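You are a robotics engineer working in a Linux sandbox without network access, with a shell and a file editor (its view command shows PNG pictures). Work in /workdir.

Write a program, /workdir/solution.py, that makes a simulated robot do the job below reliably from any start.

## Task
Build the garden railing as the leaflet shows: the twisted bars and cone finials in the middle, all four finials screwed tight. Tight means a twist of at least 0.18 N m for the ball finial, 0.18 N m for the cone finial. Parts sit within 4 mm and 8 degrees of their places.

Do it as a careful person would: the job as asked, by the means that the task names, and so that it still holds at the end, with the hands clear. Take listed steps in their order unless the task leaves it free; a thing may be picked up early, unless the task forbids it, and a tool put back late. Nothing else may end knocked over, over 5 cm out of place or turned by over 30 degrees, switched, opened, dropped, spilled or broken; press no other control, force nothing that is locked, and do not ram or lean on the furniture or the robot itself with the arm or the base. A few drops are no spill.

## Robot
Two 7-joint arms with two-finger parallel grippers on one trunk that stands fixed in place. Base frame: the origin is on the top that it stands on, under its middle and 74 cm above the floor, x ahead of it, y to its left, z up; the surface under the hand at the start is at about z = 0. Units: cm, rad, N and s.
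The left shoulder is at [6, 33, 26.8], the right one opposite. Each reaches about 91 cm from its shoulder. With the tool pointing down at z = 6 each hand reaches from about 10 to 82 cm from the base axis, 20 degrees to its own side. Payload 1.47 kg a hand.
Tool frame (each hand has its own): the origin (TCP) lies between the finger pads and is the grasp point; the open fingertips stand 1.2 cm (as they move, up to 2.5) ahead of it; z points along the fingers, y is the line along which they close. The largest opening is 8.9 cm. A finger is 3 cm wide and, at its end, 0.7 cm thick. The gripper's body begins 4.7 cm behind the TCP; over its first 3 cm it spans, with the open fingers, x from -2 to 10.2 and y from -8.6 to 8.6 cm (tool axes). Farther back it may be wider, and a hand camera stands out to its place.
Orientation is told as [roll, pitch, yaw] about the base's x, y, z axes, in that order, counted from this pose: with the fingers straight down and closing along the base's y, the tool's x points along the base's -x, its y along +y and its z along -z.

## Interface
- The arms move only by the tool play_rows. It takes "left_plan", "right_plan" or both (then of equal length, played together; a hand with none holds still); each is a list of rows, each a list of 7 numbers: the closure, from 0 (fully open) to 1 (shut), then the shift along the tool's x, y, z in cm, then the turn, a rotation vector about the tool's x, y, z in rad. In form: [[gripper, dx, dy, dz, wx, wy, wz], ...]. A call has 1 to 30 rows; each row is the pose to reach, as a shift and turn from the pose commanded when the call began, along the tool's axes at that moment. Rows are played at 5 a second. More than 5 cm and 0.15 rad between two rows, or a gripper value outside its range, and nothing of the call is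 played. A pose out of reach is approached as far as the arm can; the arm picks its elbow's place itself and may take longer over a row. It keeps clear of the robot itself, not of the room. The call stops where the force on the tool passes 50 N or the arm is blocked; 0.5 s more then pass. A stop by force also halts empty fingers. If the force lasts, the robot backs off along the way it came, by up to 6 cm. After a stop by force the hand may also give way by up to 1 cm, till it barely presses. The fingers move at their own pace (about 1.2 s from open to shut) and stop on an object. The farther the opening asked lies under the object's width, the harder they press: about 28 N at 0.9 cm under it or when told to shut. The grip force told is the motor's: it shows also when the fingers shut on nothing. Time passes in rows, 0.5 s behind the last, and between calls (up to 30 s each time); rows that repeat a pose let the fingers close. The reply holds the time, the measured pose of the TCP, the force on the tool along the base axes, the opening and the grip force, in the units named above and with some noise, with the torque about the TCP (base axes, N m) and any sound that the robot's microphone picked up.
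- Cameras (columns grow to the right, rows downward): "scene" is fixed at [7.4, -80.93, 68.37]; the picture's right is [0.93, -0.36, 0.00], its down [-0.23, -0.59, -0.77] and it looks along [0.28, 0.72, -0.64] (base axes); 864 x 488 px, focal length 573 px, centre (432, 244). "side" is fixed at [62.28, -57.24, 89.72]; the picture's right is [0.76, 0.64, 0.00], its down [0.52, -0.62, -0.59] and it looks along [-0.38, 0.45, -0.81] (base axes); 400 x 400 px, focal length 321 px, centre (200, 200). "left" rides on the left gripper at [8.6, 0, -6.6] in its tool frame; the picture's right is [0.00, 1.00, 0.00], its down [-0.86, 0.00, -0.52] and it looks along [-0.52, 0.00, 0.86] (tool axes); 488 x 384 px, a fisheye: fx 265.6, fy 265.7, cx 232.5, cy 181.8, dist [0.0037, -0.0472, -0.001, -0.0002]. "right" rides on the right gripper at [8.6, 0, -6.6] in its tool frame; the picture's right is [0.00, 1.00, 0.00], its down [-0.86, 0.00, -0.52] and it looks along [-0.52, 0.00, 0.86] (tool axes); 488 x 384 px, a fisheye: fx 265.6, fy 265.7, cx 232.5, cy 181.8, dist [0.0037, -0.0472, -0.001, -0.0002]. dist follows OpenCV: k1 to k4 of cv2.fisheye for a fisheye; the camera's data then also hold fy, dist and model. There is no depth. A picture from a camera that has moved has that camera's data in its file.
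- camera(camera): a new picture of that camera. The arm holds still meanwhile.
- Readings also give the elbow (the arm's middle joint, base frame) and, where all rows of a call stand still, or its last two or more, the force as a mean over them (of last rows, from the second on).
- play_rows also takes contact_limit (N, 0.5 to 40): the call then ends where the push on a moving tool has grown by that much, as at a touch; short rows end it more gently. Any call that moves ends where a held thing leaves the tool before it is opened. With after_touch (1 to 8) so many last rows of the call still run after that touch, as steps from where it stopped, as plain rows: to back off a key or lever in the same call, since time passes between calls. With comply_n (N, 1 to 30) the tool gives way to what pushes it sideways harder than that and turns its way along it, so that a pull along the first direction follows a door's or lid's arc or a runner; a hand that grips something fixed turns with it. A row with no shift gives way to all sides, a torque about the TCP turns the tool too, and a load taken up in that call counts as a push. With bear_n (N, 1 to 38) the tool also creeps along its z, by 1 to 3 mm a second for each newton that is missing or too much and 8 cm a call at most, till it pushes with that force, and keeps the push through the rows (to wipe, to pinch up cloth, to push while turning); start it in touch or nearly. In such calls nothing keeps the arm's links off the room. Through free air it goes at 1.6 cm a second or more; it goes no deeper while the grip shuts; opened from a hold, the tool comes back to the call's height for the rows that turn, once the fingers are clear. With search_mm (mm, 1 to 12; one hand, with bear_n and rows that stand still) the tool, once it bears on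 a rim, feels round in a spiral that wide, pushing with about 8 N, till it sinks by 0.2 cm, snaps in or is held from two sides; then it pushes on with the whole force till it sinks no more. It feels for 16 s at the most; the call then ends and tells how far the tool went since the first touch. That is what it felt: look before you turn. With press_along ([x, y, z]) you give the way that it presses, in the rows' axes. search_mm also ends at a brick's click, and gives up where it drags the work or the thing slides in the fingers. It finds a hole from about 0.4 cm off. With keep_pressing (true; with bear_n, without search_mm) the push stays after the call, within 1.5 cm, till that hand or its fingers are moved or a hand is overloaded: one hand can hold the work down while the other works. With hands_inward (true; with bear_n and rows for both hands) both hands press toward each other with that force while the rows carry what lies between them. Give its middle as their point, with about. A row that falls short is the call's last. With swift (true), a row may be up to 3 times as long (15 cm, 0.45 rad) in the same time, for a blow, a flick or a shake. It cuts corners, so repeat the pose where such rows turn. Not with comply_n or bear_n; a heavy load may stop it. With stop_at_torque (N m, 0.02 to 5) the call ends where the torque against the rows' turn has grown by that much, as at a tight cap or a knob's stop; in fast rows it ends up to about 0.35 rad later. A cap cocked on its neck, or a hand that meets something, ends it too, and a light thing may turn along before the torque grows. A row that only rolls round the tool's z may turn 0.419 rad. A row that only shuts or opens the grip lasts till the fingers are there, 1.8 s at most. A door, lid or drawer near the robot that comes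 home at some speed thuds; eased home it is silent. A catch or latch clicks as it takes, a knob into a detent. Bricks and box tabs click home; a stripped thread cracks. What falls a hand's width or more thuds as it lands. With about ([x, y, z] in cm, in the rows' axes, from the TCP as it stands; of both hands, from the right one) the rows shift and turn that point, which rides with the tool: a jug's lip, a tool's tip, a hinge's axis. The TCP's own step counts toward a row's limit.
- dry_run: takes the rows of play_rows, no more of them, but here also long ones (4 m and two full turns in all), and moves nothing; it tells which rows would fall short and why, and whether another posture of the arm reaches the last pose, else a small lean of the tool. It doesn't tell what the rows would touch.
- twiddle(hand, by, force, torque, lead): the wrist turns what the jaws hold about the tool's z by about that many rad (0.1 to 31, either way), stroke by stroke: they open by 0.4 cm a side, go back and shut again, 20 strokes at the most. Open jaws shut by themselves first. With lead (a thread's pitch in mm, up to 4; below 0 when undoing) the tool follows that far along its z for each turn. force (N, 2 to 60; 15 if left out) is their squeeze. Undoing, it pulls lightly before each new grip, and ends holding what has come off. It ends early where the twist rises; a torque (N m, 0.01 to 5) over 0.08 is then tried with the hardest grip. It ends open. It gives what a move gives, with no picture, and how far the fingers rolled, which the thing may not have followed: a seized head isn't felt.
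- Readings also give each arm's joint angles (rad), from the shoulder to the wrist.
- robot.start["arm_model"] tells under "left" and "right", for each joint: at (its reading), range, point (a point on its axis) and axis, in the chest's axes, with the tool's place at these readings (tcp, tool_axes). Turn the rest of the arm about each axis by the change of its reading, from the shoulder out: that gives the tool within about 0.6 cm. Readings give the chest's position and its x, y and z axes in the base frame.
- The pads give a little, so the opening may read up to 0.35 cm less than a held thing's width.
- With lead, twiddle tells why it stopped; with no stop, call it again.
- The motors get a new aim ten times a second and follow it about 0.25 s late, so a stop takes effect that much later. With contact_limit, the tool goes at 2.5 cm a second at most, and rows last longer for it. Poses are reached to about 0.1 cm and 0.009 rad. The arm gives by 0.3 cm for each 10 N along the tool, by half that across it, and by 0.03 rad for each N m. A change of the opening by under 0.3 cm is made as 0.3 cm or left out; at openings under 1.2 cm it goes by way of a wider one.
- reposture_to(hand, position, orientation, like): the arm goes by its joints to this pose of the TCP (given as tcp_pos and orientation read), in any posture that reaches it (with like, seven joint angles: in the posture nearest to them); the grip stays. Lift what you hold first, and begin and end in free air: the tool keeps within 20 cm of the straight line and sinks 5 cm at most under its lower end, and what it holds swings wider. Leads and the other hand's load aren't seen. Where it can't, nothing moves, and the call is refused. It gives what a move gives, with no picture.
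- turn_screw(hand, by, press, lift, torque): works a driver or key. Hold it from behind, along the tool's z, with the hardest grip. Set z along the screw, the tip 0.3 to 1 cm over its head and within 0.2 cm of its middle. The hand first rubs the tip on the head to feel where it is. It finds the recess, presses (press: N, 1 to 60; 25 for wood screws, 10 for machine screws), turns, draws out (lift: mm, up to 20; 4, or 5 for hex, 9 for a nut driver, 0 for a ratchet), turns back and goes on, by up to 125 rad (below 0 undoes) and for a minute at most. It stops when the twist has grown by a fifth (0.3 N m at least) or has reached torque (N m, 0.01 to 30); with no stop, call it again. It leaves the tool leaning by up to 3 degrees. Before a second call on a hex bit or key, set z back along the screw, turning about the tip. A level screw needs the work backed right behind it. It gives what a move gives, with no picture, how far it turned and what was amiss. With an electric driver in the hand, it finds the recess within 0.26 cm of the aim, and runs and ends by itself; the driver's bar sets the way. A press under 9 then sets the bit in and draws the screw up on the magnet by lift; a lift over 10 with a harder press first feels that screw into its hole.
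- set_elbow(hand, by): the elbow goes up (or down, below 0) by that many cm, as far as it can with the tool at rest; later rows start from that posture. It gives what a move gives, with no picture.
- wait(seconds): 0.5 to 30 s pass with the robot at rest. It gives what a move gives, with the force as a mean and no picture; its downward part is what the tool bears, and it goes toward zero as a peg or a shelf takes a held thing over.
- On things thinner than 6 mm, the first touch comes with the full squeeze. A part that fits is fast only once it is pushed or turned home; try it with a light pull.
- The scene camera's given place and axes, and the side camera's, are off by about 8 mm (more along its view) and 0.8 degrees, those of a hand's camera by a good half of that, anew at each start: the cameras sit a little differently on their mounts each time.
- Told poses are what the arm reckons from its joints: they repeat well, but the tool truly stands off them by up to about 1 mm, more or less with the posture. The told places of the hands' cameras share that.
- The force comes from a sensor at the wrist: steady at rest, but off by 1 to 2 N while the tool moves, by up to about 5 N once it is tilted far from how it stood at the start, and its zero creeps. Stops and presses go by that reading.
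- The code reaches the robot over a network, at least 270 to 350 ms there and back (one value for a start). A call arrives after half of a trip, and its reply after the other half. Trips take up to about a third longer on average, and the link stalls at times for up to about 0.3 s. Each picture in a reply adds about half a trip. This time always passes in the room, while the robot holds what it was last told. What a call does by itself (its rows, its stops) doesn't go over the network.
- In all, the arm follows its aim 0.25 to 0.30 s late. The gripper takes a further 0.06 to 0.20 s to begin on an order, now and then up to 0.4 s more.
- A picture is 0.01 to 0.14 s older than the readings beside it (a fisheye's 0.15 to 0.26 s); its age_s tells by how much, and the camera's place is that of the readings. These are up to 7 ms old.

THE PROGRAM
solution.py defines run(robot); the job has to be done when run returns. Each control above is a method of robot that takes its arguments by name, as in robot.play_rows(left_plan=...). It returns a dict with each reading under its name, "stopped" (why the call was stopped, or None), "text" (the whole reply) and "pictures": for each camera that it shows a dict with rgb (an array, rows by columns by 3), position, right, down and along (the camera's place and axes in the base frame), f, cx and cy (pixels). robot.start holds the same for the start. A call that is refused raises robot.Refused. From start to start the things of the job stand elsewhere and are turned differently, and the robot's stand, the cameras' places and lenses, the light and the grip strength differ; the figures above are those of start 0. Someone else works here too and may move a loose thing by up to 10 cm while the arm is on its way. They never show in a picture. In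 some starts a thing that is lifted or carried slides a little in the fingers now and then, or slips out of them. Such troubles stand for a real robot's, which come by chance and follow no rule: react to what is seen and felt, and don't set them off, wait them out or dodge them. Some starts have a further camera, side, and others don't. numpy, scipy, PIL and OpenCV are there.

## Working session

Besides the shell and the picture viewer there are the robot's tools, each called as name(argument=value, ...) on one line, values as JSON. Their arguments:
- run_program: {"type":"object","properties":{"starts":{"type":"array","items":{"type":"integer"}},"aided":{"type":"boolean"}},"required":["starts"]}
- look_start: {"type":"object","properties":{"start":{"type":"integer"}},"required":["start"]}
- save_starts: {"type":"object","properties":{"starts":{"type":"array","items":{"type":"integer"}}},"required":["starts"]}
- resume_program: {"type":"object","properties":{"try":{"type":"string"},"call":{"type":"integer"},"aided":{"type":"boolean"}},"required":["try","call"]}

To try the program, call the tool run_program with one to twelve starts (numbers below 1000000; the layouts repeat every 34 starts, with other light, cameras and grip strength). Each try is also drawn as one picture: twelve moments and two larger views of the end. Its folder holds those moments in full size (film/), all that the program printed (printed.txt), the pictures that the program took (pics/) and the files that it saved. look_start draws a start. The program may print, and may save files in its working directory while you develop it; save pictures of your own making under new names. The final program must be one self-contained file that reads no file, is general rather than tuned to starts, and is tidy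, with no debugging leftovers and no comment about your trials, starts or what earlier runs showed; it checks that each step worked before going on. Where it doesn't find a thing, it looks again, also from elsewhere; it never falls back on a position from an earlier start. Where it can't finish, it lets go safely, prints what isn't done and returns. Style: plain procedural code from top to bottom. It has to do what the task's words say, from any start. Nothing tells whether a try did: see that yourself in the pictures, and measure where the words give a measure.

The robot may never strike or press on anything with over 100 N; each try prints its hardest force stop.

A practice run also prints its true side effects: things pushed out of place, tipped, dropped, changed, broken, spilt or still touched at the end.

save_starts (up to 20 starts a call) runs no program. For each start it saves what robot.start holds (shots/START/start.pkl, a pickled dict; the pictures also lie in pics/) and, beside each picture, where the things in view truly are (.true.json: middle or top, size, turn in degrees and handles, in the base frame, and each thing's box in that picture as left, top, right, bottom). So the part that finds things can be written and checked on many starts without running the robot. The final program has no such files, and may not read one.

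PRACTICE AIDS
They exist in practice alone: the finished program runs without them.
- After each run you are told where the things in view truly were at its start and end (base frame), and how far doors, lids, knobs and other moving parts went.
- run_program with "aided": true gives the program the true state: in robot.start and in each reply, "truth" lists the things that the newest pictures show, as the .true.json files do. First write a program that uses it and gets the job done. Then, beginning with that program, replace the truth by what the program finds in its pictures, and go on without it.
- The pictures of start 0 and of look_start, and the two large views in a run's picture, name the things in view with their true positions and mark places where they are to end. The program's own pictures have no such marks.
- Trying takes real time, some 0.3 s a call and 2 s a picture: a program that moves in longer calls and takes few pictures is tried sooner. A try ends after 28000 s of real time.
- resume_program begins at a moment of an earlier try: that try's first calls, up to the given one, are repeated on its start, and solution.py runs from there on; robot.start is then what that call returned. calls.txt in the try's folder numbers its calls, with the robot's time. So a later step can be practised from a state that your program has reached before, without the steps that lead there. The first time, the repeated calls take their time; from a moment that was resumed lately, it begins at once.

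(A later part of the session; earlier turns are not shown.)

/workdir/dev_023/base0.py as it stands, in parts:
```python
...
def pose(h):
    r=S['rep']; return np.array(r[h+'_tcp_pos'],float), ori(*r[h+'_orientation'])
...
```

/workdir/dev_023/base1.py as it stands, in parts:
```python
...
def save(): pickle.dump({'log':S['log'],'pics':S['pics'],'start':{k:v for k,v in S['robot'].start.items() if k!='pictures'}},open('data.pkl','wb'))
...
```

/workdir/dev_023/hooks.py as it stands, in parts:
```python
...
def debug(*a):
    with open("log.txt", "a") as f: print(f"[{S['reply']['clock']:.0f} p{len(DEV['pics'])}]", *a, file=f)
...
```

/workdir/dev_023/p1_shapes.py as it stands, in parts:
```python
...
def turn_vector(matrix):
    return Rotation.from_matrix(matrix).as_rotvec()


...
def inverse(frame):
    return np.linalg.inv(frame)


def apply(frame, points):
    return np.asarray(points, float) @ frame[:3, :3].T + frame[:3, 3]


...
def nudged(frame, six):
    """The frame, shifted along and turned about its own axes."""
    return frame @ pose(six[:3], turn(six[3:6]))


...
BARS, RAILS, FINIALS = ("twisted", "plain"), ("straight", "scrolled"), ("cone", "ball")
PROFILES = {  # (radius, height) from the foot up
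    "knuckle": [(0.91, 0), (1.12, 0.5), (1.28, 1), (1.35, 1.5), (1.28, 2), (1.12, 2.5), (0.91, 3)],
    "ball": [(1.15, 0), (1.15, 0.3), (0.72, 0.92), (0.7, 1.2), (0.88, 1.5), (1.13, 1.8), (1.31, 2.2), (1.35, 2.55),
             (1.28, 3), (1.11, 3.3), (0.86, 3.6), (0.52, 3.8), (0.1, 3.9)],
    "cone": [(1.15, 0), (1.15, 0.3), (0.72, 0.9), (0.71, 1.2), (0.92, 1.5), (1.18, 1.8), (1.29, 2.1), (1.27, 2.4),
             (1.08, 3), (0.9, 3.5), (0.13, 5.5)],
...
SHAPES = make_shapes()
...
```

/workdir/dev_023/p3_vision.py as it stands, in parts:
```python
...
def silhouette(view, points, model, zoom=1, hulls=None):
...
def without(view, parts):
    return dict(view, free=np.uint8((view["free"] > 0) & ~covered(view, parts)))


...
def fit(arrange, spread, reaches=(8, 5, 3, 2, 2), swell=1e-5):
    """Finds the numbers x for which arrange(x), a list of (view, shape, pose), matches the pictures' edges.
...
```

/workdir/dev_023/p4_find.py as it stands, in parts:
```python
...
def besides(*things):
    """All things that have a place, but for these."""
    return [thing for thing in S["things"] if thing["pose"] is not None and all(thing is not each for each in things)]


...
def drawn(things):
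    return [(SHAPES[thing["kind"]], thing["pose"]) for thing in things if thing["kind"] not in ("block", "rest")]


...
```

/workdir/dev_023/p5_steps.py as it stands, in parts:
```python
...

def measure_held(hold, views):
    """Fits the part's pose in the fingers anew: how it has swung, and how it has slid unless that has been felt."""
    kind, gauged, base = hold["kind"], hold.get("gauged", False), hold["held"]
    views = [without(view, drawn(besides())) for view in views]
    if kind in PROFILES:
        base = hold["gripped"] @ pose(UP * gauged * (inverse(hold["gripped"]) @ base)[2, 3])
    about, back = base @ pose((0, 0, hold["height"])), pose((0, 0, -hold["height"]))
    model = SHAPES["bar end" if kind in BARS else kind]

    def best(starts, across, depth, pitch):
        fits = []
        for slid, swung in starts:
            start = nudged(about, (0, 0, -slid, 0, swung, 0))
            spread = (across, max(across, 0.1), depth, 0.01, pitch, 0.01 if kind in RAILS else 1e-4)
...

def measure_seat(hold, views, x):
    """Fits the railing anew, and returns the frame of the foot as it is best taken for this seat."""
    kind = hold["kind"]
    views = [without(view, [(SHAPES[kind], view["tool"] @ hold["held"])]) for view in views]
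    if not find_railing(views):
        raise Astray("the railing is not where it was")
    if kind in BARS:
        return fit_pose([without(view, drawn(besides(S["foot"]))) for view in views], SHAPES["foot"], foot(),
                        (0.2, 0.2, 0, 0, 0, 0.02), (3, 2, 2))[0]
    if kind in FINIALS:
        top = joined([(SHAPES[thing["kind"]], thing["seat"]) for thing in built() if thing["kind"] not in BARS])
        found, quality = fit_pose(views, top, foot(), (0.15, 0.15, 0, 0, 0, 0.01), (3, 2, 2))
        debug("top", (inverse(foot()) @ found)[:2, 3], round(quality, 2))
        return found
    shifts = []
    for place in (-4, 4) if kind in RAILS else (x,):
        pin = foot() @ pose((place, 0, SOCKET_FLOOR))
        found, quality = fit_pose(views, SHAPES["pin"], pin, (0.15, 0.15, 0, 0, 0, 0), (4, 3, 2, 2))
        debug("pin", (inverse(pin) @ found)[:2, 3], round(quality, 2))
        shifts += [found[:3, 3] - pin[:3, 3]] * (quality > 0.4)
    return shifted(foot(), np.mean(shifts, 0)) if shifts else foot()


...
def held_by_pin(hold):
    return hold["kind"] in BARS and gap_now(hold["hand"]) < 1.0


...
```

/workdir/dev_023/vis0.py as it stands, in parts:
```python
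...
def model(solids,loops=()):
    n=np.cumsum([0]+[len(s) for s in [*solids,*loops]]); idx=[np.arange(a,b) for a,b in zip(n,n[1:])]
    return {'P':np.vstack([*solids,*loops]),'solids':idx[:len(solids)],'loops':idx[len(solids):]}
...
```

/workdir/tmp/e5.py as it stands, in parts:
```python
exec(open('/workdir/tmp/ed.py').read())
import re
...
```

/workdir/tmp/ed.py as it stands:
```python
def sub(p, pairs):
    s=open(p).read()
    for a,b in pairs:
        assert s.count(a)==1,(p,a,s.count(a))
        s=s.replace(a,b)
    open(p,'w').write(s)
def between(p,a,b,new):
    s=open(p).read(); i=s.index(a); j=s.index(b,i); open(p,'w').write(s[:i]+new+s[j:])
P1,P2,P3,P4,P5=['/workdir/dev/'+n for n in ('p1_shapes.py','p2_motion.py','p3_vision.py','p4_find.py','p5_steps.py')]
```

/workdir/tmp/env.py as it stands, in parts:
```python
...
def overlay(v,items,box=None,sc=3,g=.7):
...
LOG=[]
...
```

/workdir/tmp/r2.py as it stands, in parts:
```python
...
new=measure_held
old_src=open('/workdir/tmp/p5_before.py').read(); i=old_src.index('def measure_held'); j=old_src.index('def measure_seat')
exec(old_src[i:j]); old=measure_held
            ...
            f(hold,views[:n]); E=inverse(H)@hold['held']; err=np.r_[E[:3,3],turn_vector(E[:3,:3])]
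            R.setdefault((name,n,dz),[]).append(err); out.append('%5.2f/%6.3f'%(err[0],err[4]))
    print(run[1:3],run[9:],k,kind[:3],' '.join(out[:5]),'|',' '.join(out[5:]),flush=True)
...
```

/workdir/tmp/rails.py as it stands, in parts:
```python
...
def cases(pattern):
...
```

```bash
cd /workdir && sed -n 234,384p runs/023_start349/log.txt | cut -c1-190
```

```text
[819 p80] PLAN scrolled 0.0 left 6.8 0   [ 41.613 -29.705   1.191] 0.1
[825 p81] refit scrolled [ 0.095 -0.047  0.049] 0.1 0.86 0.81 []
[828 p82] refit scrolled [ 0.001  0.037 -0.021] 0.09 0.77 0.79 []
[828 p82]    TRUE scrolled rail [41.6, -29.6, 2.7] [-0.1, 5.6] -72.0 5
[834 p82] MOVE [42.17, -29.62, 3.7] [0.035, 0.094, 1.894] F [3.0, 1.9, 7.2] gap 2.4
[834 p82] grip [42.17, -29.62, 3.7] [0.035, 0.094, 1.894] F [3.0, 1.9, 7.2] gap 2.4
[836 p82] MOVE [41.35, -29.62, 8.07] [0.047, 0.073, 1.876] F [0.4, -0.1, -4.3] gap 2.4
[847 p84] held scrolled 3 0.69 [-0.   -0.01  0.   -0.   -0.01  0.  ]
[847 p84] railing [0.105 0.109] 0.62
[847 p84] pin [-0.047 -0.022] 0.61
[847 p84] pin [0.036 0.04 ] 0.83
[854 p84] over [0.061 0.008]
[856 p84] MOVE [32.26, -0.18, 22.81] [0.005, 0.01, 0.046] F [0.8, -0.4, -4.0] gap 2.4
[856 p84]    TRUE scrolled rail [32.7, -0.2, 21.9] [20.2, 23.5] -177.0 1
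[856 p84] in 0.13 [32.26, -0.18, 22.81] [0.005, 0.01, 0.046] F [0.8, -0.4, -4.0] gap 2.4
[857 p84] hop [-0.025 -0.025]
[862 p84] over [-0.053  0.002]
[864 p84] MOVE [32.11, -0.23, 22.81] [0.0, 0.005, 0.054] F [1.0, -0.1, -3.9] gap 2.4
[864 p84]    TRUE scrolled rail [32.5, -0.2, 21.9] [20.2, 23.5] -177.0 1
[864 p84] in 0.13 [32.11, -0.23, 22.81] [0.0, 0.005, 0.054] F [1.0, -0.1, -3.9] gap 2.4
[865 p84] hop [ 0.05  -0.025]
[869 p84] over [ 0.006 -0.017]
[871 p84] MOVE [32.27, -0.22, 22.82] [0.0, 0.004, 0.046] F [0.6, -0.2, -4.5] gap 2.4
[871 p84]    TRUE scrolled rail [32.7, -0.2, 21.8] [20.2, 23.5] -177.0 1
[871 p84] in 0.14 [32.27, -0.22, 22.82] [0.0, 0.004, 0.046] F [0.6, -0.2, -4.5] gap 2.4
[873 p84] hop [-0.025  0.075]
[877 p84] over [-0.042 -0.07 ]
[879 p84] MOVE [32.22, -0.16, 22.82] [0.0, 0.004, 0.046] F [0.4, -0.1, -4.2] gap 2.4
[879 p84]    TRUE scrolled rail [32.6, -0.1, 21.9] [20.2, 23.5] -177.0 1
[879 p84] in 0.14 [32.22, -0.16, 22.82] [0.0, 0.004, 0.046] F [0.4, -0.1, -4.2] gap 2.4
[880 p84] hop [-0.025 -0.075]
[884 p84] over [-0.014 -0.029]
[886 p84] MOVE [32.21, -0.25, 22.81] [-0.007, 0.007, 0.054] F [0.6, -0.4, -4.4] gap 2.4
[886 p84]    TRUE scrolled rail [32.6, -0.3, 21.9] [20.2, 23.5] -177.0 1
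[886 p84] in 0.13 [32.21, -0.25, 22.81] [-0.007, 0.007, 0.054] F [0.6, -0.4, -4.4] gap 2.4
[888 p84] hop [0.125 0.025]
[892 p84] over [-0.017 -0.019]
[894 p84] MOVE [32.32, -0.22, 22.82] [0.0, 0.005, 0.045] F [0.6, -0.1, -4.6] gap 2.4
[894 p84]    TRUE scrolled rail [32.7, -0.2, 21.8] [20.2, 23.4] -177.0 1
[894 p84] in 0.14 [32.32, -0.22, 22.82] [0.0, 0.005, 0.045] F [0.6, -0.1, -4.6] gap 2.4
[904 p86] held scrolled 3 0.69 [-0.    0.01 -0.02  0.    0.01 -0.  ]
[904 p86] railing [0.048 0.006] 0.69
[904 p86] pin [-0.113 -0.037] 0.54
[904 p86] pin [-0.046  0.04 ] 0.83
[911 p86] over [0.009 0.002]
[913 p86] MOVE [32.23, -0.77, 22.82] [0.002, 0.005, 0.047] F [0.6, 0.1, -4.6] gap 2.4
[913 p86] gauge 0.14 [ 0.6  0.1 -4.6]
[923 p88] held scrolled 3 0.75 [ 0.   -0.02  0.17 -0.    0.   -0.  ]
[923 p88] railing [ 0.036 -0.01 ] 0.72
[923 p88] pin [-0.123  0.069] 0.58
[923 p88] pin [-0.054  0.032] 0.85
[930 p88] over [0.014 0.042]
[932 p88] MOVE [32.16, -0.13, 22.95] [0.0, -0.009, 0.056] F [0.7, -0.3, -3.7] gap 2.4
[932 p88]    TRUE scrolled rail [32.6, -0.1, 22.0] [20.2, 23.8] -177.0 1
[932 p88] in 0.13 [32.16, -0.13, 22.95] [0.0, -0.009, 0.056] F [0.7, -0.3, -3.7] gap 2.4
[933 p88] hop [ 0.025 -0.025]
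[938 p88] over [-0.022  0.048]
[940 p88] MOVE [32.19, -0.15, 22.82] [0.002, -0.003, 0.054] F [1.2, 0.0, -3.9] gap 2.4
[940 p88]    TRUE scrolled rail [32.6, -0.1, 21.9] [20.2, 23.5] -177.0 0
[940 p88] in 0.00 [32.19, -0.15, 22.82] [0.002, -0.003, 0.054] F [1.2, 0.0, -3.9] gap 2.4
[941 p88] hop [0.075 0.025]
[946 p88] over [-0.011 -0.017]
[948 p88] MOVE [32.24, -0.14, 22.85] [0.0, -0.007, 0.045] F [0.7, -0.4, -4.5] gap 2.4
[948 p88]    TRUE scrolled rail [32.7, -0.1, 21.9] [20.2, 23.6] -177.0 0
[948 p88] in 0.03 [32.24, -0.14, 22.85] [0.0, -0.007, 0.045] F [0.7, -0.4, -4.5] gap 2.4
[949 p88] hop [-0.025 -0.1  ]
[954 p88] over [0.039 0.021]
[956 p88] MOVE [32.17, -0.3, 22.83] [0.0, -0.004, 0.055] F [0.7, 0.1, -4.2] gap 2.4
[956 p88]    TRUE scrolled rail [32.6, -0.3, 21.9] [20.2, 23.5] -177.0 0
[956 p88] in 0.01 [32.17, -0.3, 22.83] [0.0, -0.004, 0.055] F [0.7, 0.1, -4.2] gap 2.4
[957 p88] hop [0.    0.125]
[962 p88] over [-0.026 -0.011]
[964 p88] MOVE [32.17, -0.06, 22.81] [0.0, -0.004, 0.054] F [0.6, 0.1, -4.3] gap 2.4
[964 p88]    TRUE scrolled rail [32.6, 0.0, 21.8] [20.2, 23.5] -177.0 0
[964 p88] in -0.01 [32.17, -0.06, 22.81] [0.0, -0.004, 0.054] F [0.6, 0.1, -4.3] gap 2.4
[965 p88] hop [-0.1   -0.025]
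[970 p88] over [0.047 0.009]
[972 p88] MOVE [32.15, -0.18, 22.82] [0.0, -0.003, 0.047] F [0.7, -0.3, -4.1] gap 2.4
[972 p88]    TRUE scrolled rail [32.6, -0.2, 21.8] [20.2, 23.4] -177.0 0
[972 p88] in 0.00 [32.15, -0.18, 22.82] [0.0, -0.003, 0.047] F [0.7, -0.3, -4.1] gap 2.4
[982 p90] held scrolled 3 0.74 [ 0.   -0.01  0.07 -0.    0.01 -0.  ]
[982 p90] railing [-0.035 -0.012] 0.7
[982 p90] pin [-0.092 -0.038] 0.54
[982 p90] pin [-0.044  0.05 ] 0.87
[989 p90] over [0.017 0.003]
[991 p90] MOVE [32.16, -0.79, 22.9] [0.002, -0.014, 0.047] F [0.9, -0.3, -3.7] gap 2.4
[991 p90] gauge 0.08 [ 0.9 -0.3 -3.7]
[1001 p92] held scrolled 3 0.76 [ 0.    0.01  0.09 -0.    0.    0.  ]
[1001 p92] railing [-0.057  0.02 ] 0.66
[1001 p92] pin [-0.032 -0.008] 0.48
[1001 p92] pin [0.038 0.018] 0.9
[1008 p92] over [0.003 0.035]
[1011 p92] MOVE [32.18, -0.16, 22.85] [-0.001, -0.014, 0.047] F [1.4, -0.2, -3.6] gap 2.4
[1011 p92]    TRUE scrolled rail [32.6, -0.2, 21.9] [20.2, 23.5] -177.0 0
[1011 p92] in -0.05 [32.18, -0.16, 22.85] [-0.001, -0.014, 0.047] F [1.4, -0.2, -3.6] gap 2.4
[1012 p92] hop [ 0.025 -0.025]
[1017 p92] over [-0.041  0.018]
[1019 p92] MOVE [32.15, -0.22, 22.84] [-0.004, -0.014, 0.065] F [0.9, -0.3, -3.9] gap 2.4
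[1019 p92]    TRUE scrolled rail [32.6, -0.2, 21.9] [20.2, 23.5] -176.0 0
[1019 p92] in -0.06 [32.15, -0.22, 22.84] [-0.004, -0.014, 0.065] F [0.9, -0.3, -3.9] gap 2.4
[1021 p92] hop [0.075 0.   ]
[1025 p92] over [-0.038 -0.062]
[1027 p92] MOVE [32.22, -0.25, 22.87] [0.004, -0.018, 0.039] F [1.0, -0.4, -3.6] gap 2.4
[1027 p92]    TRUE scrolled rail [32.7, -0.3, 21.9] [20.2, 23.6] -178.0 0
[1027 p92] in -0.03 [32.22, -0.25, 22.87] [0.004, -0.018, 0.039] F [1.0, -0.4, -3.6] gap 2.4
[1029 p92] hop [-0.05   0.075]
[1033 p92] over [ 0.001 -0.003]
[1036 p92] MOVE [32.12, -0.11, 22.8] [-0.004, -0.014, 0.047] F [0.8, -0.5, -4.6] gap 2.4
[1036 p92]    TRUE scrolled rail [32.6, -0.1, 21.8] [20.2, 23.4] -177.0 0
[1036 p92] in -0.10 [32.12, -0.11, 22.8] [-0.004, -0.014, 0.047] F [0.8, -0.5, -4.6] gap 2.4
[1037 p92] hop [0.05  0.075]
[1042 p92] over [-0.005 -0.021]
[1044 p92] MOVE [32.19, -0.13, 22.81] [-0.002, -0.012, 0.059] F [0.8, -0.4, -4.5] gap 2.4
[1044 p92]    TRUE scrolled rail [32.7, -0.1, 21.8] [20.2, 23.4] -177.0 0
[1044 p92] in -0.09 [32.19, -0.13, 22.81] [-0.002, -0.012, 0.059] F [0.8, -0.4, -4.5] gap 2.4
[1045 p92] hop [-0.1  -0.05]
[1050 p92] over [ 0.004 -0.011]
[1052 p92] MOVE [32.09, -0.3, 22.83] [0.005, -0.016, 0.05] F [0.5, -0.7, -4.3] gap 2.4
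[1052 p92]    TRUE scrolled rail [32.5, -0.3, 21.8] [20.2, 23.5] -177.0 0
[1052 p92] in -0.07 [32.09, -0.3, 22.83] [0.005, -0.016, 0.05] F [0.5, -0.7, -4.3] gap 2.4
[1062 p94] held scrolled 3 0.79 [ 0.    0.01  0.26 -0.    0.01 -0.  ]
[1062 p94] railing [ 0.078 -0.006] 0.73
[1062 p94] pin [-0.097  0.071] 0.62
[1062 p94] pin [-0.032  0.04 ] 0.89
[1069 p94] over [0.004 0.04 ]
[1072 p94] MOVE [32.26, -0.78, 22.88] [0.0, -0.019, 0.051] F [0.7, -0.4, -3.7] gap 2.4
[1072 p94] gauge -0.02 [ 0.7 -0.4 -3.7]
[1082 p96] held scrolled 3 0.96 [ 0.02  0.03  0.    0.    0.15 -0.  ]
[1082 p96] railing [-0.054  0.005] 0.38
[1082 p96] railing [ 40.492 -26.596] 0.03
[1082 p96] ASTRAY the railing is not where it was 
[1094 p96] landed -0.75 [37.67, -15.29, 3.26] [0.037, -0.079, -0.731] F [0.8, -0.4, -4.5] gap 2.4
[1116 p100] parked left True
[1132 p104] railing [-0.164  0.012] 0.86
[1132 p104] in place ball 0.74
[1132 p104] in place cone 0.66
[1132 p104] in place ball 0.66
[1132 p104] in place cone 0.7
[1132 p104] block 0.81
[1132 p104] bar plain -7.5 0.28 0.04
[1132 p104] bar twisted -2.5 0.24 0.03
[1132 p104] bar plain 2.5 0.23 0.03
[1132 p104] bar twisted 7.5 0.2 0.02
[1132 p104] line 0.76 (array([ 39.78 , -16.738,   1.597]), array([ 0.741, -0.671, -0.   ]))
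[1132 p104] identify [ 38.229 -15.79    0.4  ] [ 0.745 -0.667  0.   ] [('sc0.0', 0.84), ('sc0.0', 0.84), ('sc0.0', 0.84), ('sc0.0', 0.83), ('sc0.0', 0.83), ('sc0.0', 0.82)]
[1132 p104] found scrolled 0.84 [ 38.229 -15.79    0.4  ] 0.0
[1145 p106] identify [ 38.238 -15.777   0.416] [-0.744  0.668  0.   ] [('sc0.0', 0.83), ('sc0.0', 0.83), ('sc0.0', 0.82), ('sc0.0', 0.82), ('sc0.0', 0.82), ('sc0.0', 0.82)]
[1145 p106] found scrolled 0.83 [ 38.238 -15.777   0.416] 0.0
[1145 p106] stock lea[63.   2.4  0. ] foo[32.2 -0.2  0. ] bal[46.7 15.3  1.2]L con[14.  12.8  1.7]L bal[20.6 17.2  1.2]L con[19.9 31.   0. ] res[ 38.3 -39.9   0. ] blo[35.  23.9 -0. ] scr[ 3
[1145 p106] PLAN scrolled 0.0 right 6.8 0   [ 38.238 -15.777   0.016] 0.0
[1152 p107] refit scrolled [-0.008  0.035  0.058] 0.0 0.92 0.85 []
```

```bash
cd /workdir && cat > tmp/z2.py <<'EOF'
exec(open('/workdir/tmp/rails.py').read())
ims=[]
for run,k,kind,H,views in cases('runs/023_start349'):
    if kind!='scrolled': continue
    print(k,H.round(2))
    for dx in (0,-.4,.4):
        hold={'kind':kind,'held':H@pose((dx,0,0)),'height':.4,'gauged':False}; LOG.clear()
        measure_held(hold,views); E=inverse(H)@hold['held']; print(dx,E[:3,3].round(2),turn_vector(E[:3,:3]).round(3),LOG)
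    if not ims:
        for v in views:
            w=without(v,drawn(besides()))
            im=overlay(w,[(SHAPES[kind],v['tool']@H)],sc=2)
            m=cv2.resize(w['free'],None,fx=2,fy=2,interpolation=cv2.INTER_NEAREST)==0; im[m]=(im[m]*.6).astype(np.uint8); ims.append(im)
save(ims,2)
EOF
python3 tmp/z2.py
```

```text
84 [[-1.   -0.    0.   -0.45]
 [-0.    1.    0.    0.01]
 [-0.   -0.   -1.    2.57]
 [ 0.    0.    0.    1.  ]]
0 [-0.   -0.03  0.  ] [-0.     0.008  0.   ] [('held', 'scrolled', 3, np.float64(0.97), array([ 0.  , -0.03,  0.05, -0.  ,  0.01,  0.  ]))]
-0.4 [-0.4  -0.03  0.  ] [-0.     0.008 -0.   ] [('held', 'scrolled', 3, np.float64(0.66), array([ 0.  , -0.03,  0.06, -0.  ,  0.01, -0.  ]))]
0.4 [ 0.4  -0.03  0.  ] [-0.     0.008 -0.   ] [('held', 'scrolled', 3, np.float64(0.85), array([ 0.  , -0.03,  0.05, -0.  ,  0.01, -0.  ]))]
```

View /workdir/tmp/a.png

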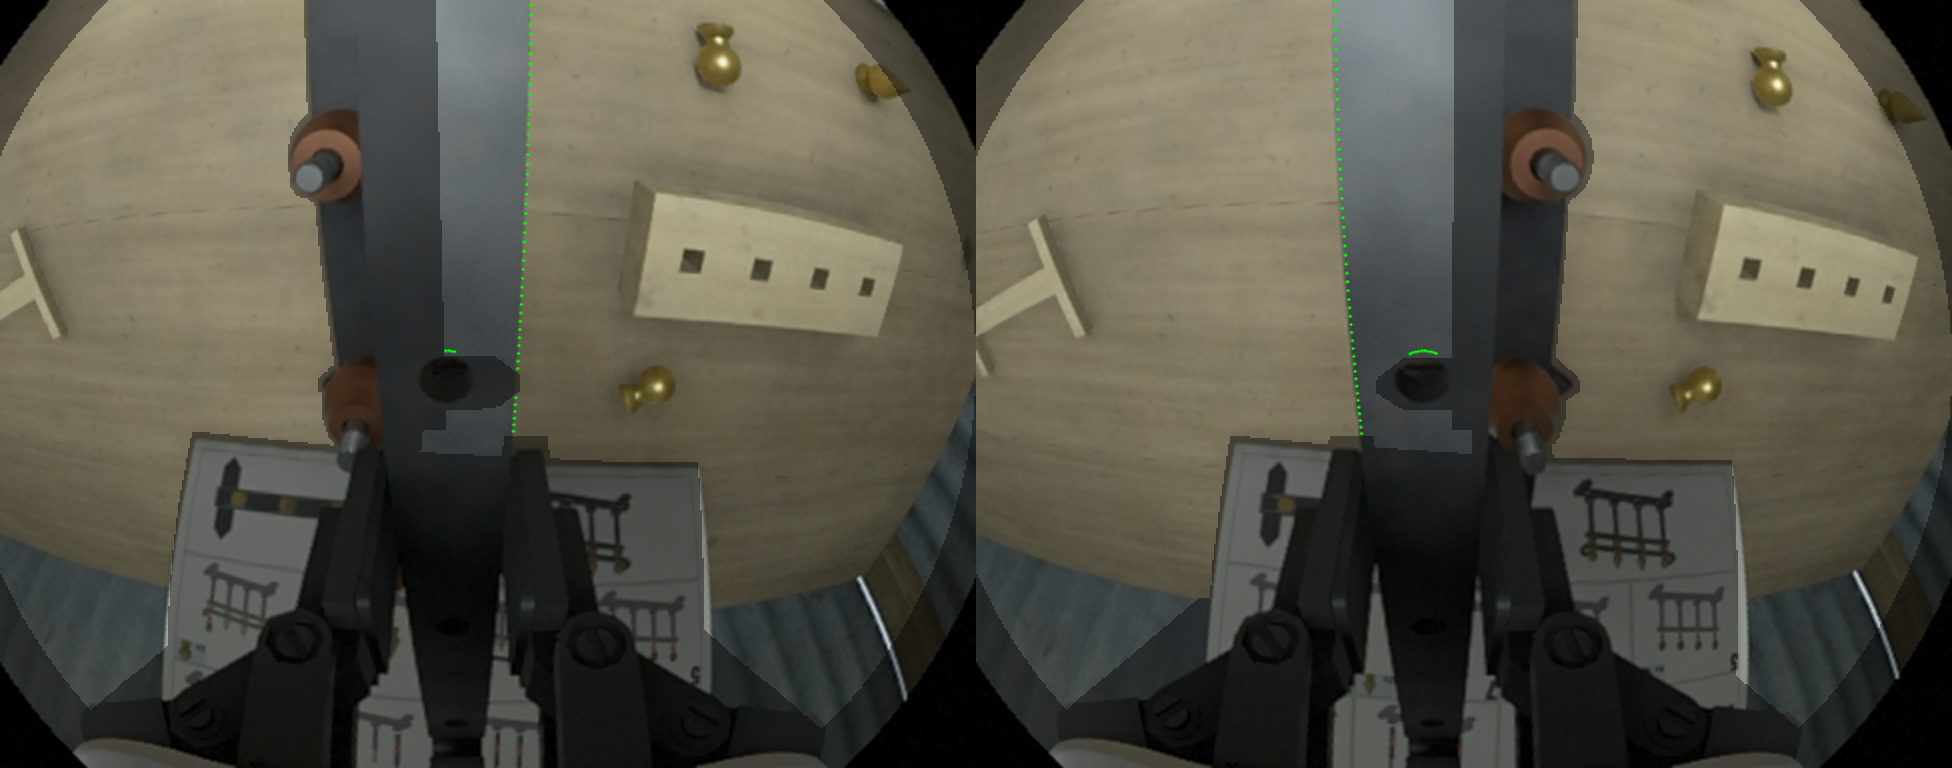

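```bash
cd /workdir && cp dev/p5_steps.py tmp/p5_before.py && cat > tmp/e6.py <<'EOF'
exec(open('/workdir/tmp/ed.py').read())
sub(P5,[('''    views = [without(view, drawn(besides())) for view in views]
    if kind in PROFILES:
        base =''','''    views = [with_held(view, kind, base) for view in views]
    if kind in PROFILES:
        base ='''),
('''def measure_held(hold, views):''','''def with_held(view, kind, held):
    """The view without the things on the table, except where a held rail hides them: its holes have to show."""
    clear = without(view, drawn(besides()))
    if kind in RAILS:
        rail = silhouette(view, apply(view["tool"] @ held, SHAPES[kind]["points"]), SHAPES[kind])
        clear["free"] |= view["free"] & cv2.erode(rail, np.ones((9, 9), np.uint8))
    return clear


def measure_held(hold, views):''')])
EOF
python3 tmp/e6.py; cat > tmp/r3.py <<'EOF'
exec(open('/workdir/tmp/rails.py').read())
new=measure_held
old_src=open('/workdir/tmp/p5_before.py').read(); i=old_src.index('def measure_held'); j=old_src.index('def measure_seat')
exec(old_src[i:j]); old=measure_held
R={}
for run,k,kind,H,views in cases(sys.argv[1]):
    out=[]
    for name,f in (('old',old),('new',new)):
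        for n,dx in ((2,0.1),(2,-.45),(2,.45),(2,.9),(1,0.1)):
            hold={'kind':kind,'held':H@pose((dx,0,0)),'height':.4,'gauged':n==1}
            f(hold,views[:n]); E=inverse(H)@hold['held']; err=np.r_[E[:3,3],turn_vector(E[:3,:3])]
            R.setdefault((name,n,dx),[]).append(err); out.append('%5.2f/%6.3f'%(err[0],err[4]))
    print(run[1:3],run[9:],k,kind[:3],' '.join(out[:5]),'|',' '.join(out[5:]),flush=True)
for key,v in R.items():
    v=np.array(v); print(key,'rms',np.sqrt((v**2).mean(0)).round(3),'max',abs(v).max(0).round(3))
EOF
python3 tmp/r3.py 'runs/023_*' > tmp/r3a.out & python3 tmp/r3.py 'runs/022_*,runs/021_*' > tmp/r3b.out; wait; cat tmp/r3a.out; tail -10 tmp/r3b.out
```

```text
23 341 58 str  0.01/-0.011  0.00/-0.010  0.12/-0.009  0.14/-0.008 -0.05/-0.005 |  0.02/-0.010  0.01/-0.010  0.02/-0.010  1.00/ 0.007 -0.05/-0.005
23 341 84 scr  0.05/-0.014  0.05/-0.014  0.06/-0.014  0.06/-0.014  0.01/-0.008 |  0.06/-0.014  0.06/-0.014  0.06/-0.014  0.97/ 0.006 -0.01/-0.006
23 342 57 str -0.04/-0.002 -0.05/-0.002 -0.04/-0.002 -0.04/-0.002 -0.03/-0.004 | -0.05/-0.002 -0.05/-0.002 -0.05/-0.002 -0.05/-0.002 -0.04/-0.003
23 342 83 scr  0.00/-0.008  0.00/-0.008  0.01/-0.009  0.00/-0.008  0.04/-0.017 |  0.00/-0.008  0.00/-0.008  0.01/-0.009  0.00/-0.008  0.03/-0.016
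23 344 55 str -0.02/ 0.006 -0.02/ 0.006 -0.02/ 0.006 -0.01/ 0.006  0.05/-0.005 | -0.04/ 0.005 -0.04/ 0.005 -0.03/ 0.005 -0.03/ 0.005  0.02/-0.001
23 344 81 scr  0.03/-0.003  0.02/-0.003  0.03/-0.003  0.03/-0.003 -0.01/ 0.003 |  0.02/-0.003  0.02/-0.003  0.02/-0.004  0.95/ 0.000 -0.01/ 0.002
23 347 55 str  0.07/-0.005  0.07/-0.005  0.07/-0.005  0.07/-0.005  0.08/-0.008 |  0.07/-0.005  0.07/-0.005  0.07/-0.005  0.08/-0.005  0.08/-0.008
23 347 93 scr  0.03/ 0.000  0.02/ 0.000  0.03/ 0.000  0.03/ 0.000  0.04/-0.001 |  0.03/ 0.000  0.03/ 0.000  0.03/ 0.000  0.94/ 0.003  0.04/-0.001
23 348 56 str -0.12/-0.002 -0.12/-0.002 -0.11/-0.003  0.08/ 0.000 -0.06/-0.010 | -0.10/-0.002 -0.11/-0.002  0.09/ 0.001  0.55/-0.029 -0.06/-0.010
23 348 94 scr -0.00/ 0.006 -0.00/ 0.017  0.45/ 0.010  0.85/ 0.011  0.05/-0.006 |  0.00/ 0.001 -0.23/-0.004  0.01/ 0.001  0.93/ 0.021  0.06/-0.004
23 349 56 str -0.07/ 0.011 -0.07/ 0.010 -0.05/-0.022  0.90/ 0.011  0.00/ 0.001 | -0.09/ 0.006 -0.56/-0.024 -0.09/ 0.005  0.83/ 0.023 -0.00/-0.002
23 349 84 scr  0.10/ 0.007 -0.45/ 0.008  0.45/ 0.006  0.90/ 0.008  0.10/ 0.002 |  0.05/-0.001  0.05/-0.000  0.06/-0.001  0.27/ 0.004  0.06/-0.002
23 351 56 str -0.15/ 0.003 -0.16/ 0.003  0.45/ 0.007  0.90/ 0.006 -0.10/ 0.001 | -0.15/ 0.003 -0.15/ 0.003 -0.15/ 0.003  0.75/ 0.020 -0.09/-0.003
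23 351 86 scr  0.09/-0.005  0.08/-0.004  0.09/-0.005  0.09/-0.005  0.03/-0.001 |  0.09/-0.005  0.08/-0.004  0.09/-0.005  0.09/-0.005  0.02/-0.000
23 355 60 str  0.01/ 0.007  0.00/ 0.019  0.01/ 0.008  0.90/ 0.010  0.14/ 0.005 |  0.01/ 0.005  0.01/ 0.008  0.02/ 0.005  0.02/ 0.005  0.14/-0.005
23 355 92 scr -0.09/ 0.005 -0.09/ 0.005 -0.09/ 0.004 -0.09/ 0.004 -0.04/-0.000 | -0.08/ 0.004 -0.09/ 0.005 -0.08/ 0.004  0.85/-0.020 -0.02/-0.000
23 356 55 str  0.06/-0.001  0.05/-0.001  0.06/-0.001  0.06/-0.001  0.06/-0.000 |  0.07/-0.001  0.07/-0.000  0.07/-0.000  0.08/-0.001  0.09/-0.000
23 356 93 scr -0.09/ 0.005 -0.10/ 0.005 -0.10/-0.003  0.89/ 0.014 -0.01/-0.004 | -0.11/ 0.007 -0.12/ 0.007 -0.11/ 0.007  0.80/ 0.026 -0.01/-0.004
23 358 57 str -0.05/ 0.003 -0.05/ 0.003 -0.05/ 0.003 -0.05/ 0.003 -0.05/ 0.002 | -0.05/ 0.003 -0.05/ 0.003 -0.04/ 0.003 -0.04/ 0.002 -0.05/ 0.002
23 358 83 scr -0.03/ 0.002 -0.03/ 0.002 -0.02/ 0.002 -0.02/ 0.002  0.03/ 0.000 | -0.02/ 0.002 -0.02/ 0.002 -0.02/ 0.002 -0.02/ 0.001  0.01/-0.000
('old', 2, 0.1) rms [0.069 0.047 0.    0.001 0.006 0.002] max [0.152 0.12  0.    0.002 0.014 0.004]
('old', 2, -0.45) rms [0.121 0.047 0.021 0.001 0.008 0.002] max [0.453 0.12  0.068 0.002 0.019 0.004]
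('old', 2, 0.45) rms [0.183 0.048 0.024 0.001 0.008 0.002] max [0.448 0.12  0.08  0.002 0.022 0.004]
('old', 2, 0.9) rms [0.489 0.048 0.03  0.001 0.007 0.002] max [0.898 0.12  0.135 0.001 0.014 0.004]
('old', 1, 0.1) rms [0.059 0.052 0.005 0.001 0.006 0.002] max [0.136 0.111 0.023 0.001 0.017 0.003]
('new', 2, 0.1) rms [0.068 0.047 0.    0.001 0.006 0.002] max [0.148 0.117 0.    0.002 0.014 0.004]
('new', 2, -0.45) rms [0.151 0.047 0.028 0.001 0.008 0.002] max [0.563 0.117 0.079 0.002 0.024 0.004]
('new', 2, 0.45) rms [0.067 0.047 0.026 0.001 0.006 0.002] max [0.146 0.116 0.088 0.002 0.014 0.004]
('new', 2, 0.9) rms [0.617 0.049 0.088 0.001 0.013 0.002] max [0.999 0.109 0.142 0.002 0.029 0.005]
('new', 1, 0.1) rms [0.057 0.052 0.    0.001 0.005 0.002] max [0.139 0.111 0.    0.001 0.016 0.003]
('old', 2, 0.1) rms [0.073 0.051 0.    0.001 0.007 0.003] max [0.131 0.162 0.    0.002 0.015 0.012]
('old', 2, -0.45) rms [0.208 0.045 0.028 0.001 0.009 0.003] max [0.757 0.143 0.086 0.002 0.022 0.012]
('old', 2, 0.45) rms [0.191 0.051 0.021 0.001 0.007 0.003] max [0.693 0.165 0.073 0.002 0.015 0.013]
('old', 2, 0.9) rms [0.469 0.051 0.017 0.001 0.007 0.003] max [0.956 0.162 0.111 0.002 0.014 0.012]
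('old', 1, 0.1) rms [0.088 0.054 0.001 0.    0.027 0.005] max [0.195 0.156 0.005 0.001 0.139 0.014]
('new', 2, 0.1) rms [0.073 0.053 0.    0.001 0.006 0.003] max [0.138 0.172 0.    0.002 0.015 0.012]
('new', 2, -0.45) rms [0.173 0.052 0.03  0.001 0.008 0.003] max [0.825 0.157 0.085 0.003 0.029 0.012]
('new', 2, 0.45) rms [0.077 0.053 0.02  0.001 0.006 0.003] max [0.155 0.172 0.082 0.002 0.015 0.012]
('new', 2, 0.9) rms [0.645 0.054 0.138 0.001 0.019 0.003] max [1.113 0.17  0.482 0.002 0.048 0.012]
('new', 1, 0.1) rms [0.074 0.054 0.    0.001 0.006 0.004] max [0.211 0.147 0.    0.002 0.022 0.013]
```

```bash
cd /workdir && cat > tmp/e7.py <<'EOF'
exec(open('/workdir/tmp/ed.py').read())
between(P5,'''    def best(starts, across, depth, pitch):''','''    if quality > 0.25:''','''    def best(swings, across, depth, pitch, slides=(0,), shifts=(0,)):
        fits = []
        for shift, slid, swung in product(shifts, slides, swings):
            start = nudged(about, (shift, 0, -slid, 0, swung, 0))
            spread = (across, max(across, 0.1), depth, 0.01, pitch, 0.01 if kind in RAILS else 1e-4)
            x, quality = fit(lambda x: [(view, model, view["tool"] @ nudged(start, x) @ back) for view in views],
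                             spread, swell=model["swell"])
            merit = quality - 0.03 * abs(shift) - 0.01 * slid - min(0.3 * abs(swung), 0.09)
            fits.append((merit, x + (shift, 0, -slid, 0, swung, 0), nudged(start, x) @ back))
        debug("held", kind, len(fits), *[np.round(v, 2) for v in max(fits, key=lambda entry: entry[0])[:2]])
        return max(fits, key=lambda entry: entry[0])

    if kind in RAILS:
        quality, x, held = best((0, 0.15, -0.15), 0.3, 0.3, 0.05, shifts=(0, 0.5, -0.5, 1, -1))
        if abs(x[2]) < 0.4 or gauged:
            held = held @ pose((0, 0, -x[2]))
    elif kind in PROFILES:
        quality, x, held = best((0, 0.3, -0.3)[:1 + 2 * (kind in FINIALS)], 0.01, 0.3, 0.05)
        if abs(x[2]) < 0.25 or gauged:
            swung = abs(x[4]) > 0.1
            quality, x, held = best([x[4] * swung], 0.03, 1e-4, 0.05 if swung else 0.003)
    elif held_by_pin(hold) and not gauged:
        quality, x, held = best([0], 0.1, 1.0, 0.003, slides=(0, 1.5, 3, 4.5))
    else:
        quality, x, held = best((0, 0.05, -0.05, 0.12, -0.12), 0.1, 1e-4, 0.05)
        if quality < 0.65:
            quality, x, held = best(np.arange(-1.19, 0.6, 0.07), 0.1, 1e-4, 0.05)
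''')
EOF
python3 tmp/e7.py; sed -i "s/for name,f in (('old',old),('new',new)):/for name,f in (('new',new),):/" tmp/r3.py;  python3 tmp/r3.py 'runs/023_*' > tmp/r3a.out & python3 tmp/r3.py 'runs/022_*,runs/021_*' > tmp/r3b.out; wait; cat tmp/r3a.out; cat tmp/r3b.out
```

```text
23 341 58 str  0.02/-0.010  0.01/-0.010  0.02/-0.010  0.02/-0.010 -0.05/-0.005 | 
23 341 84 scr  0.06/-0.014  0.06/-0.014  0.06/-0.014  0.06/-0.014 -0.01/-0.006 | 
23 342 57 str -0.05/-0.002 -0.05/-0.002 -0.05/-0.002 -0.05/-0.002 -0.04/-0.003 | 
23 342 83 scr  0.00/-0.008  0.00/-0.008  0.01/-0.009  0.01/-0.009  0.03/-0.016 | 
23 344 55 str -0.04/ 0.005 -0.04/ 0.005 -0.03/ 0.005 -0.03/ 0.005  0.02/-0.001 | 
23 344 81 scr  0.02/-0.003  0.02/-0.003  0.02/-0.004  0.02/-0.004 -0.01/ 0.002 | 
23 347 55 str  0.07/-0.005  0.07/-0.005  0.07/-0.005  0.07/-0.005  0.08/-0.008 | 
23 347 93 scr  0.03/ 0.000  0.03/ 0.000  0.03/ 0.000  0.03/ 0.000  0.04/-0.001 | 
23 348 56 str -0.10/-0.002 -0.11/-0.002 -0.11/-0.002 -0.11/-0.002 -0.06/-0.010 | 
23 348 94 scr  0.00/ 0.001  0.01/ 0.001  0.01/ 0.001  0.01/ 0.001  0.06/-0.004 | 
23 349 56 str -0.09/ 0.006 -0.09/ 0.006 -0.09/ 0.006 -0.09/ 0.006 -0.00/-0.002 | 
23 349 84 scr  0.05/-0.001  0.05/-0.001  0.06/-0.001  0.06/-0.001  0.06/-0.002 | 
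23 351 56 str -0.15/ 0.003 -0.15/ 0.003 -0.15/ 0.003 -0.15/ 0.003 -0.09/-0.003 | 
23 351 86 scr  0.09/-0.005  0.09/-0.005  0.09/-0.005  0.09/-0.005  0.02/-0.000 | 
23 355 60 str  0.01/ 0.005  0.01/ 0.008  0.02/ 0.005  0.01/ 0.005  0.14/-0.005 | 
23 355 92 scr -0.08/ 0.004 -0.09/ 0.005 -0.08/ 0.004 -0.08/ 0.004 -0.06/ 0.003 | 
23 356 55 str  0.07/-0.001  0.07/-0.000  0.07/-0.000  0.07/-0.001  0.09/-0.000 | 
23 356 93 scr -0.11/ 0.007 -0.12/ 0.007 -0.11/ 0.007 -0.11/ 0.007 -0.01/-0.004 | 
23 358 57 str -0.05/ 0.003 -0.05/ 0.003 -0.04/ 0.003 -0.04/ 0.002 -0.05/ 0.002 | 
23 358 83 scr -0.02/ 0.002 -0.02/ 0.002 -0.02/ 0.002 -0.02/ 0.001  0.01/-0.000 | 
('new', 2, 0.1) rms [0.068 0.047 0.    0.001 0.006 0.002] max [0.148 0.117 0.    0.002 0.014 0.004]
('new', 2, -0.45) rms [0.069 0.047 0.    0.001 0.006 0.002] max [0.151 0.117 0.    0.002 0.014 0.004]
('new', 2, 0.45) rms [0.069 0.047 0.    0.001 0.006 0.002] max [0.149 0.116 0.    0.002 0.014 0.004]
('new', 2, 0.9) rms [0.069 0.047 0.    0.001 0.006 0.002] max [0.148 0.116 0.    0.002 0.014 0.004]
('new', 1, 0.1) rms [0.058 0.052 0.    0.001 0.005 0.002] max [0.139 0.111 0.    0.001 0.016 0.004]
21 277 57 str -0.09/ 0.004 -0.10/ 0.004 -0.09/ 0.004 -0.09/ 0.004 -0.04/-0.001 | 
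21 277 113 scr -0.03/-0.004 -0.03/-0.003 -0.03/-0.004 -0.03/-0.003 -0.03/-0.006 | 
21 282 57 str  0.03/ 0.003  0.03/ 0.003  0.03/ 0.003  0.03/ 0.003  0.02/ 0.001 | 
21 282 99 scr  0.02/-0.004  0.02/-0.004  0.03/-0.004  0.03/-0.004 -0.01/-0.002 | 
21 284 56 str  0.07/-0.006  0.07/-0.006  0.07/-0.006  0.07/-0.006  0.07/-0.006 | 
21 284 96 scr -0.05/-0.001 -0.05/-0.001 -0.05/-0.001 -0.05/-0.001 -0.05/-0.003 | 
21 285 56 str  0.11/-0.001  0.12/-0.001  0.12/-0.001  0.12/-0.001  0.21/-0.006 | 
21 285 141 scr  0.14/ 0.002  0.14/ 0.002  0.14/ 0.002  0.14/ 0.002  0.14/ 0.002 | 
21 285 143 scr  0.13/-0.005  0.13/-0.005  0.14/-0.005  0.14/-0.005  0.13/-0.007 | 
21 286 60 str -0.09/ 0.009 -0.09/ 0.008 -0.09/ 0.009 -0.09/ 0.009 -0.02/ 0.001 | 
21 286 86 scr -0.02/-0.002 -0.02/-0.002 -0.01/-0.002 -0.02/-0.002  0.06/-0.007 | 
21 293 55 str  0.01/-0.004  0.00/-0.004  0.01/-0.004  0.01/-0.004 -0.04/ 0.001 | 
21 293 108 scr  0.09/-0.008  0.08/-0.008  0.10/-0.009  0.10/-0.008  0.15/-0.015 | 
21 296 57 str -0.07/ 0.004 -0.07/ 0.003 -0.07/ 0.004 -0.07/ 0.004 -0.03/-0.001 | 
21 296 101 scr -0.03/-0.007 -0.03/-0.007 -0.03/-0.007 -0.03/-0.007 -0.04/-0.007 | 
21 303 70 str  0.06/-0.006  0.06/-0.007  0.06/-0.006  0.06/-0.007  0.03/-0.002 | 
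21 303 96 scr  0.04/-0.001  0.04/-0.002  0.04/-0.002  0.05/-0.002  0.00/ 0.001 | 
21 304 55 str  0.02/ 0.001  0.02/ 0.001  0.02/ 0.001  0.02/ 0.001  0.03/ 0.001 | 
21 304 57 str  0.06/-0.013  0.06/-0.013  0.06/-0.013  0.06/-0.014  0.02/-0.007 | 
21 304 93 scr -0.03/ 0.001 -0.04/ 0.001 -0.02/ 0.001 -0.03/ 0.001  0.01/-0.006 | 
21 305 59 str  0.00/-0.005  0.00/-0.005  0.00/-0.005  0.00/-0.005 -0.01/-0.006 | 
21 305 85 scr -0.03/-0.005 -0.03/-0.005 -0.03/-0.005 -0.03/-0.005 -0.02/-0.005 | 
22 306 58 str  0.13/-0.002  0.13/-0.002  0.13/-0.002  0.13/-0.002  0.11/ 0.001 | 
22 306 84 scr -0.01/-0.005 -0.01/-0.005 -0.01/-0.005 -0.01/-0.005 -0.03/-0.003 | 
22 309 55 str -0.02/-0.004 -0.03/-0.004 -0.02/-0.004 -0.02/-0.005 -0.05/-0.002 | 
22 309 108 scr -0.01/-0.004 -0.01/-0.004 -0.01/-0.004 -0.01/-0.004  0.06/-0.011 | 
22 312 53 str -0.08/ 0.001 -0.08/ 0.001 -0.08/ 0.001 -0.08/ 0.000 -0.01/-0.004 | 
22 312 123 scr  0.06/-0.007  0.06/-0.007  0.06/-0.007  0.06/-0.007 -0.01/-0.001 | 
22 316 75 str -0.07/ 0.005 -0.07/ 0.005 -0.07/ 0.005 -0.07/ 0.005 -0.06/ 0.004 | 
22 316 77 str -0.12/-0.015 -0.13/-0.015 -0.12/-0.015 -0.12/-0.015 -0.16/-0.014 | 
22 316 121 scr -0.11/ 0.004 -0.11/ 0.005 -0.10/ 0.004 -0.11/ 0.004 -0.07/-0.000 | 
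22 321 123 str -0.03/-0.001 -0.04/-0.001 -0.03/-0.001 -0.03/-0.001 -0.01/-0.002 | 
22 321 167 scr -0.00/-0.005 -0.01/-0.005  0.00/-0.005 -0.00/-0.005  0.01/-0.006 | 
22 321 169 scr -0.04/-0.014 -0.04/-0.014 -0.04/-0.014 -0.04/-0.014  0.04/-0.022 | 
22 322 55 str -0.11/-0.002 -0.11/-0.002 -0.11/-0.002 -0.11/-0.001 -0.08/-0.005 | 
22 322 81 scr  0.07/-0.008  0.07/-0.008  0.07/-0.008  0.07/-0.008  0.02/-0.003 | 
22 323 56 str -0.13/ 0.010 -0.13/ 0.010 -0.13/ 0.009 -0.13/ 0.010 -0.05/ 0.001 | 
22 323 82 scr  0.12/ 0.007  0.12/ 0.007  0.12/ 0.007  0.12/ 0.007  0.11/ 0.006 | 
22 324 55 str  0.09/-0.006  0.09/-0.006  0.09/-0.006  0.09/-0.006  0.12/-0.009 | 
22 324 85 scr  0.03/ 0.000  0.03/ 0.000  0.04/ 0.000  0.04/ 0.000  0.09/-0.005 | 
22 325 56 str -0.05/ 0.001 -0.05/ 0.001 -0.05/ 0.001 -0.05/ 0.000 -0.09/ 0.001 | 
22 325 108 scr  0.10/-0.010  0.10/-0.010  0.11/-0.010  0.11/-0.010 -0.00/-0.001 | 
22 326 55 str  0.02/-0.007  0.02/-0.006  0.02/-0.007  0.02/-0.007  0.01/-0.006 | 
22 326 81 scr  0.03/ 0.004  0.03/ 0.004  0.03/ 0.004  0.03/ 0.004  0.09/-0.004 | 
('new', 2, 0.1) rms [0.073 0.053 0.    0.001 0.006 0.003] max [0.138 0.172 0.    0.002 0.015 0.012]
('new', 2, -0.45) rms [0.073 0.053 0.    0.001 0.006 0.003] max [0.136 0.171 0.    0.003 0.015 0.012]
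('new', 2, 0.45) rms [0.074 0.053 0.    0.001 0.006 0.003] max [0.139 0.172 0.    0.002 0.015 0.012]
('new', 2, 0.9) rms [0.074 0.053 0.    0.001 0.006 0.003] max [0.14  0.171 0.    0.002 0.015 0.012]
('new', 1, 0.1) rms [0.074 0.054 0.    0.001 0.006 0.004] max [0.211 0.147 0.    0.002 0.022 0.013]
```

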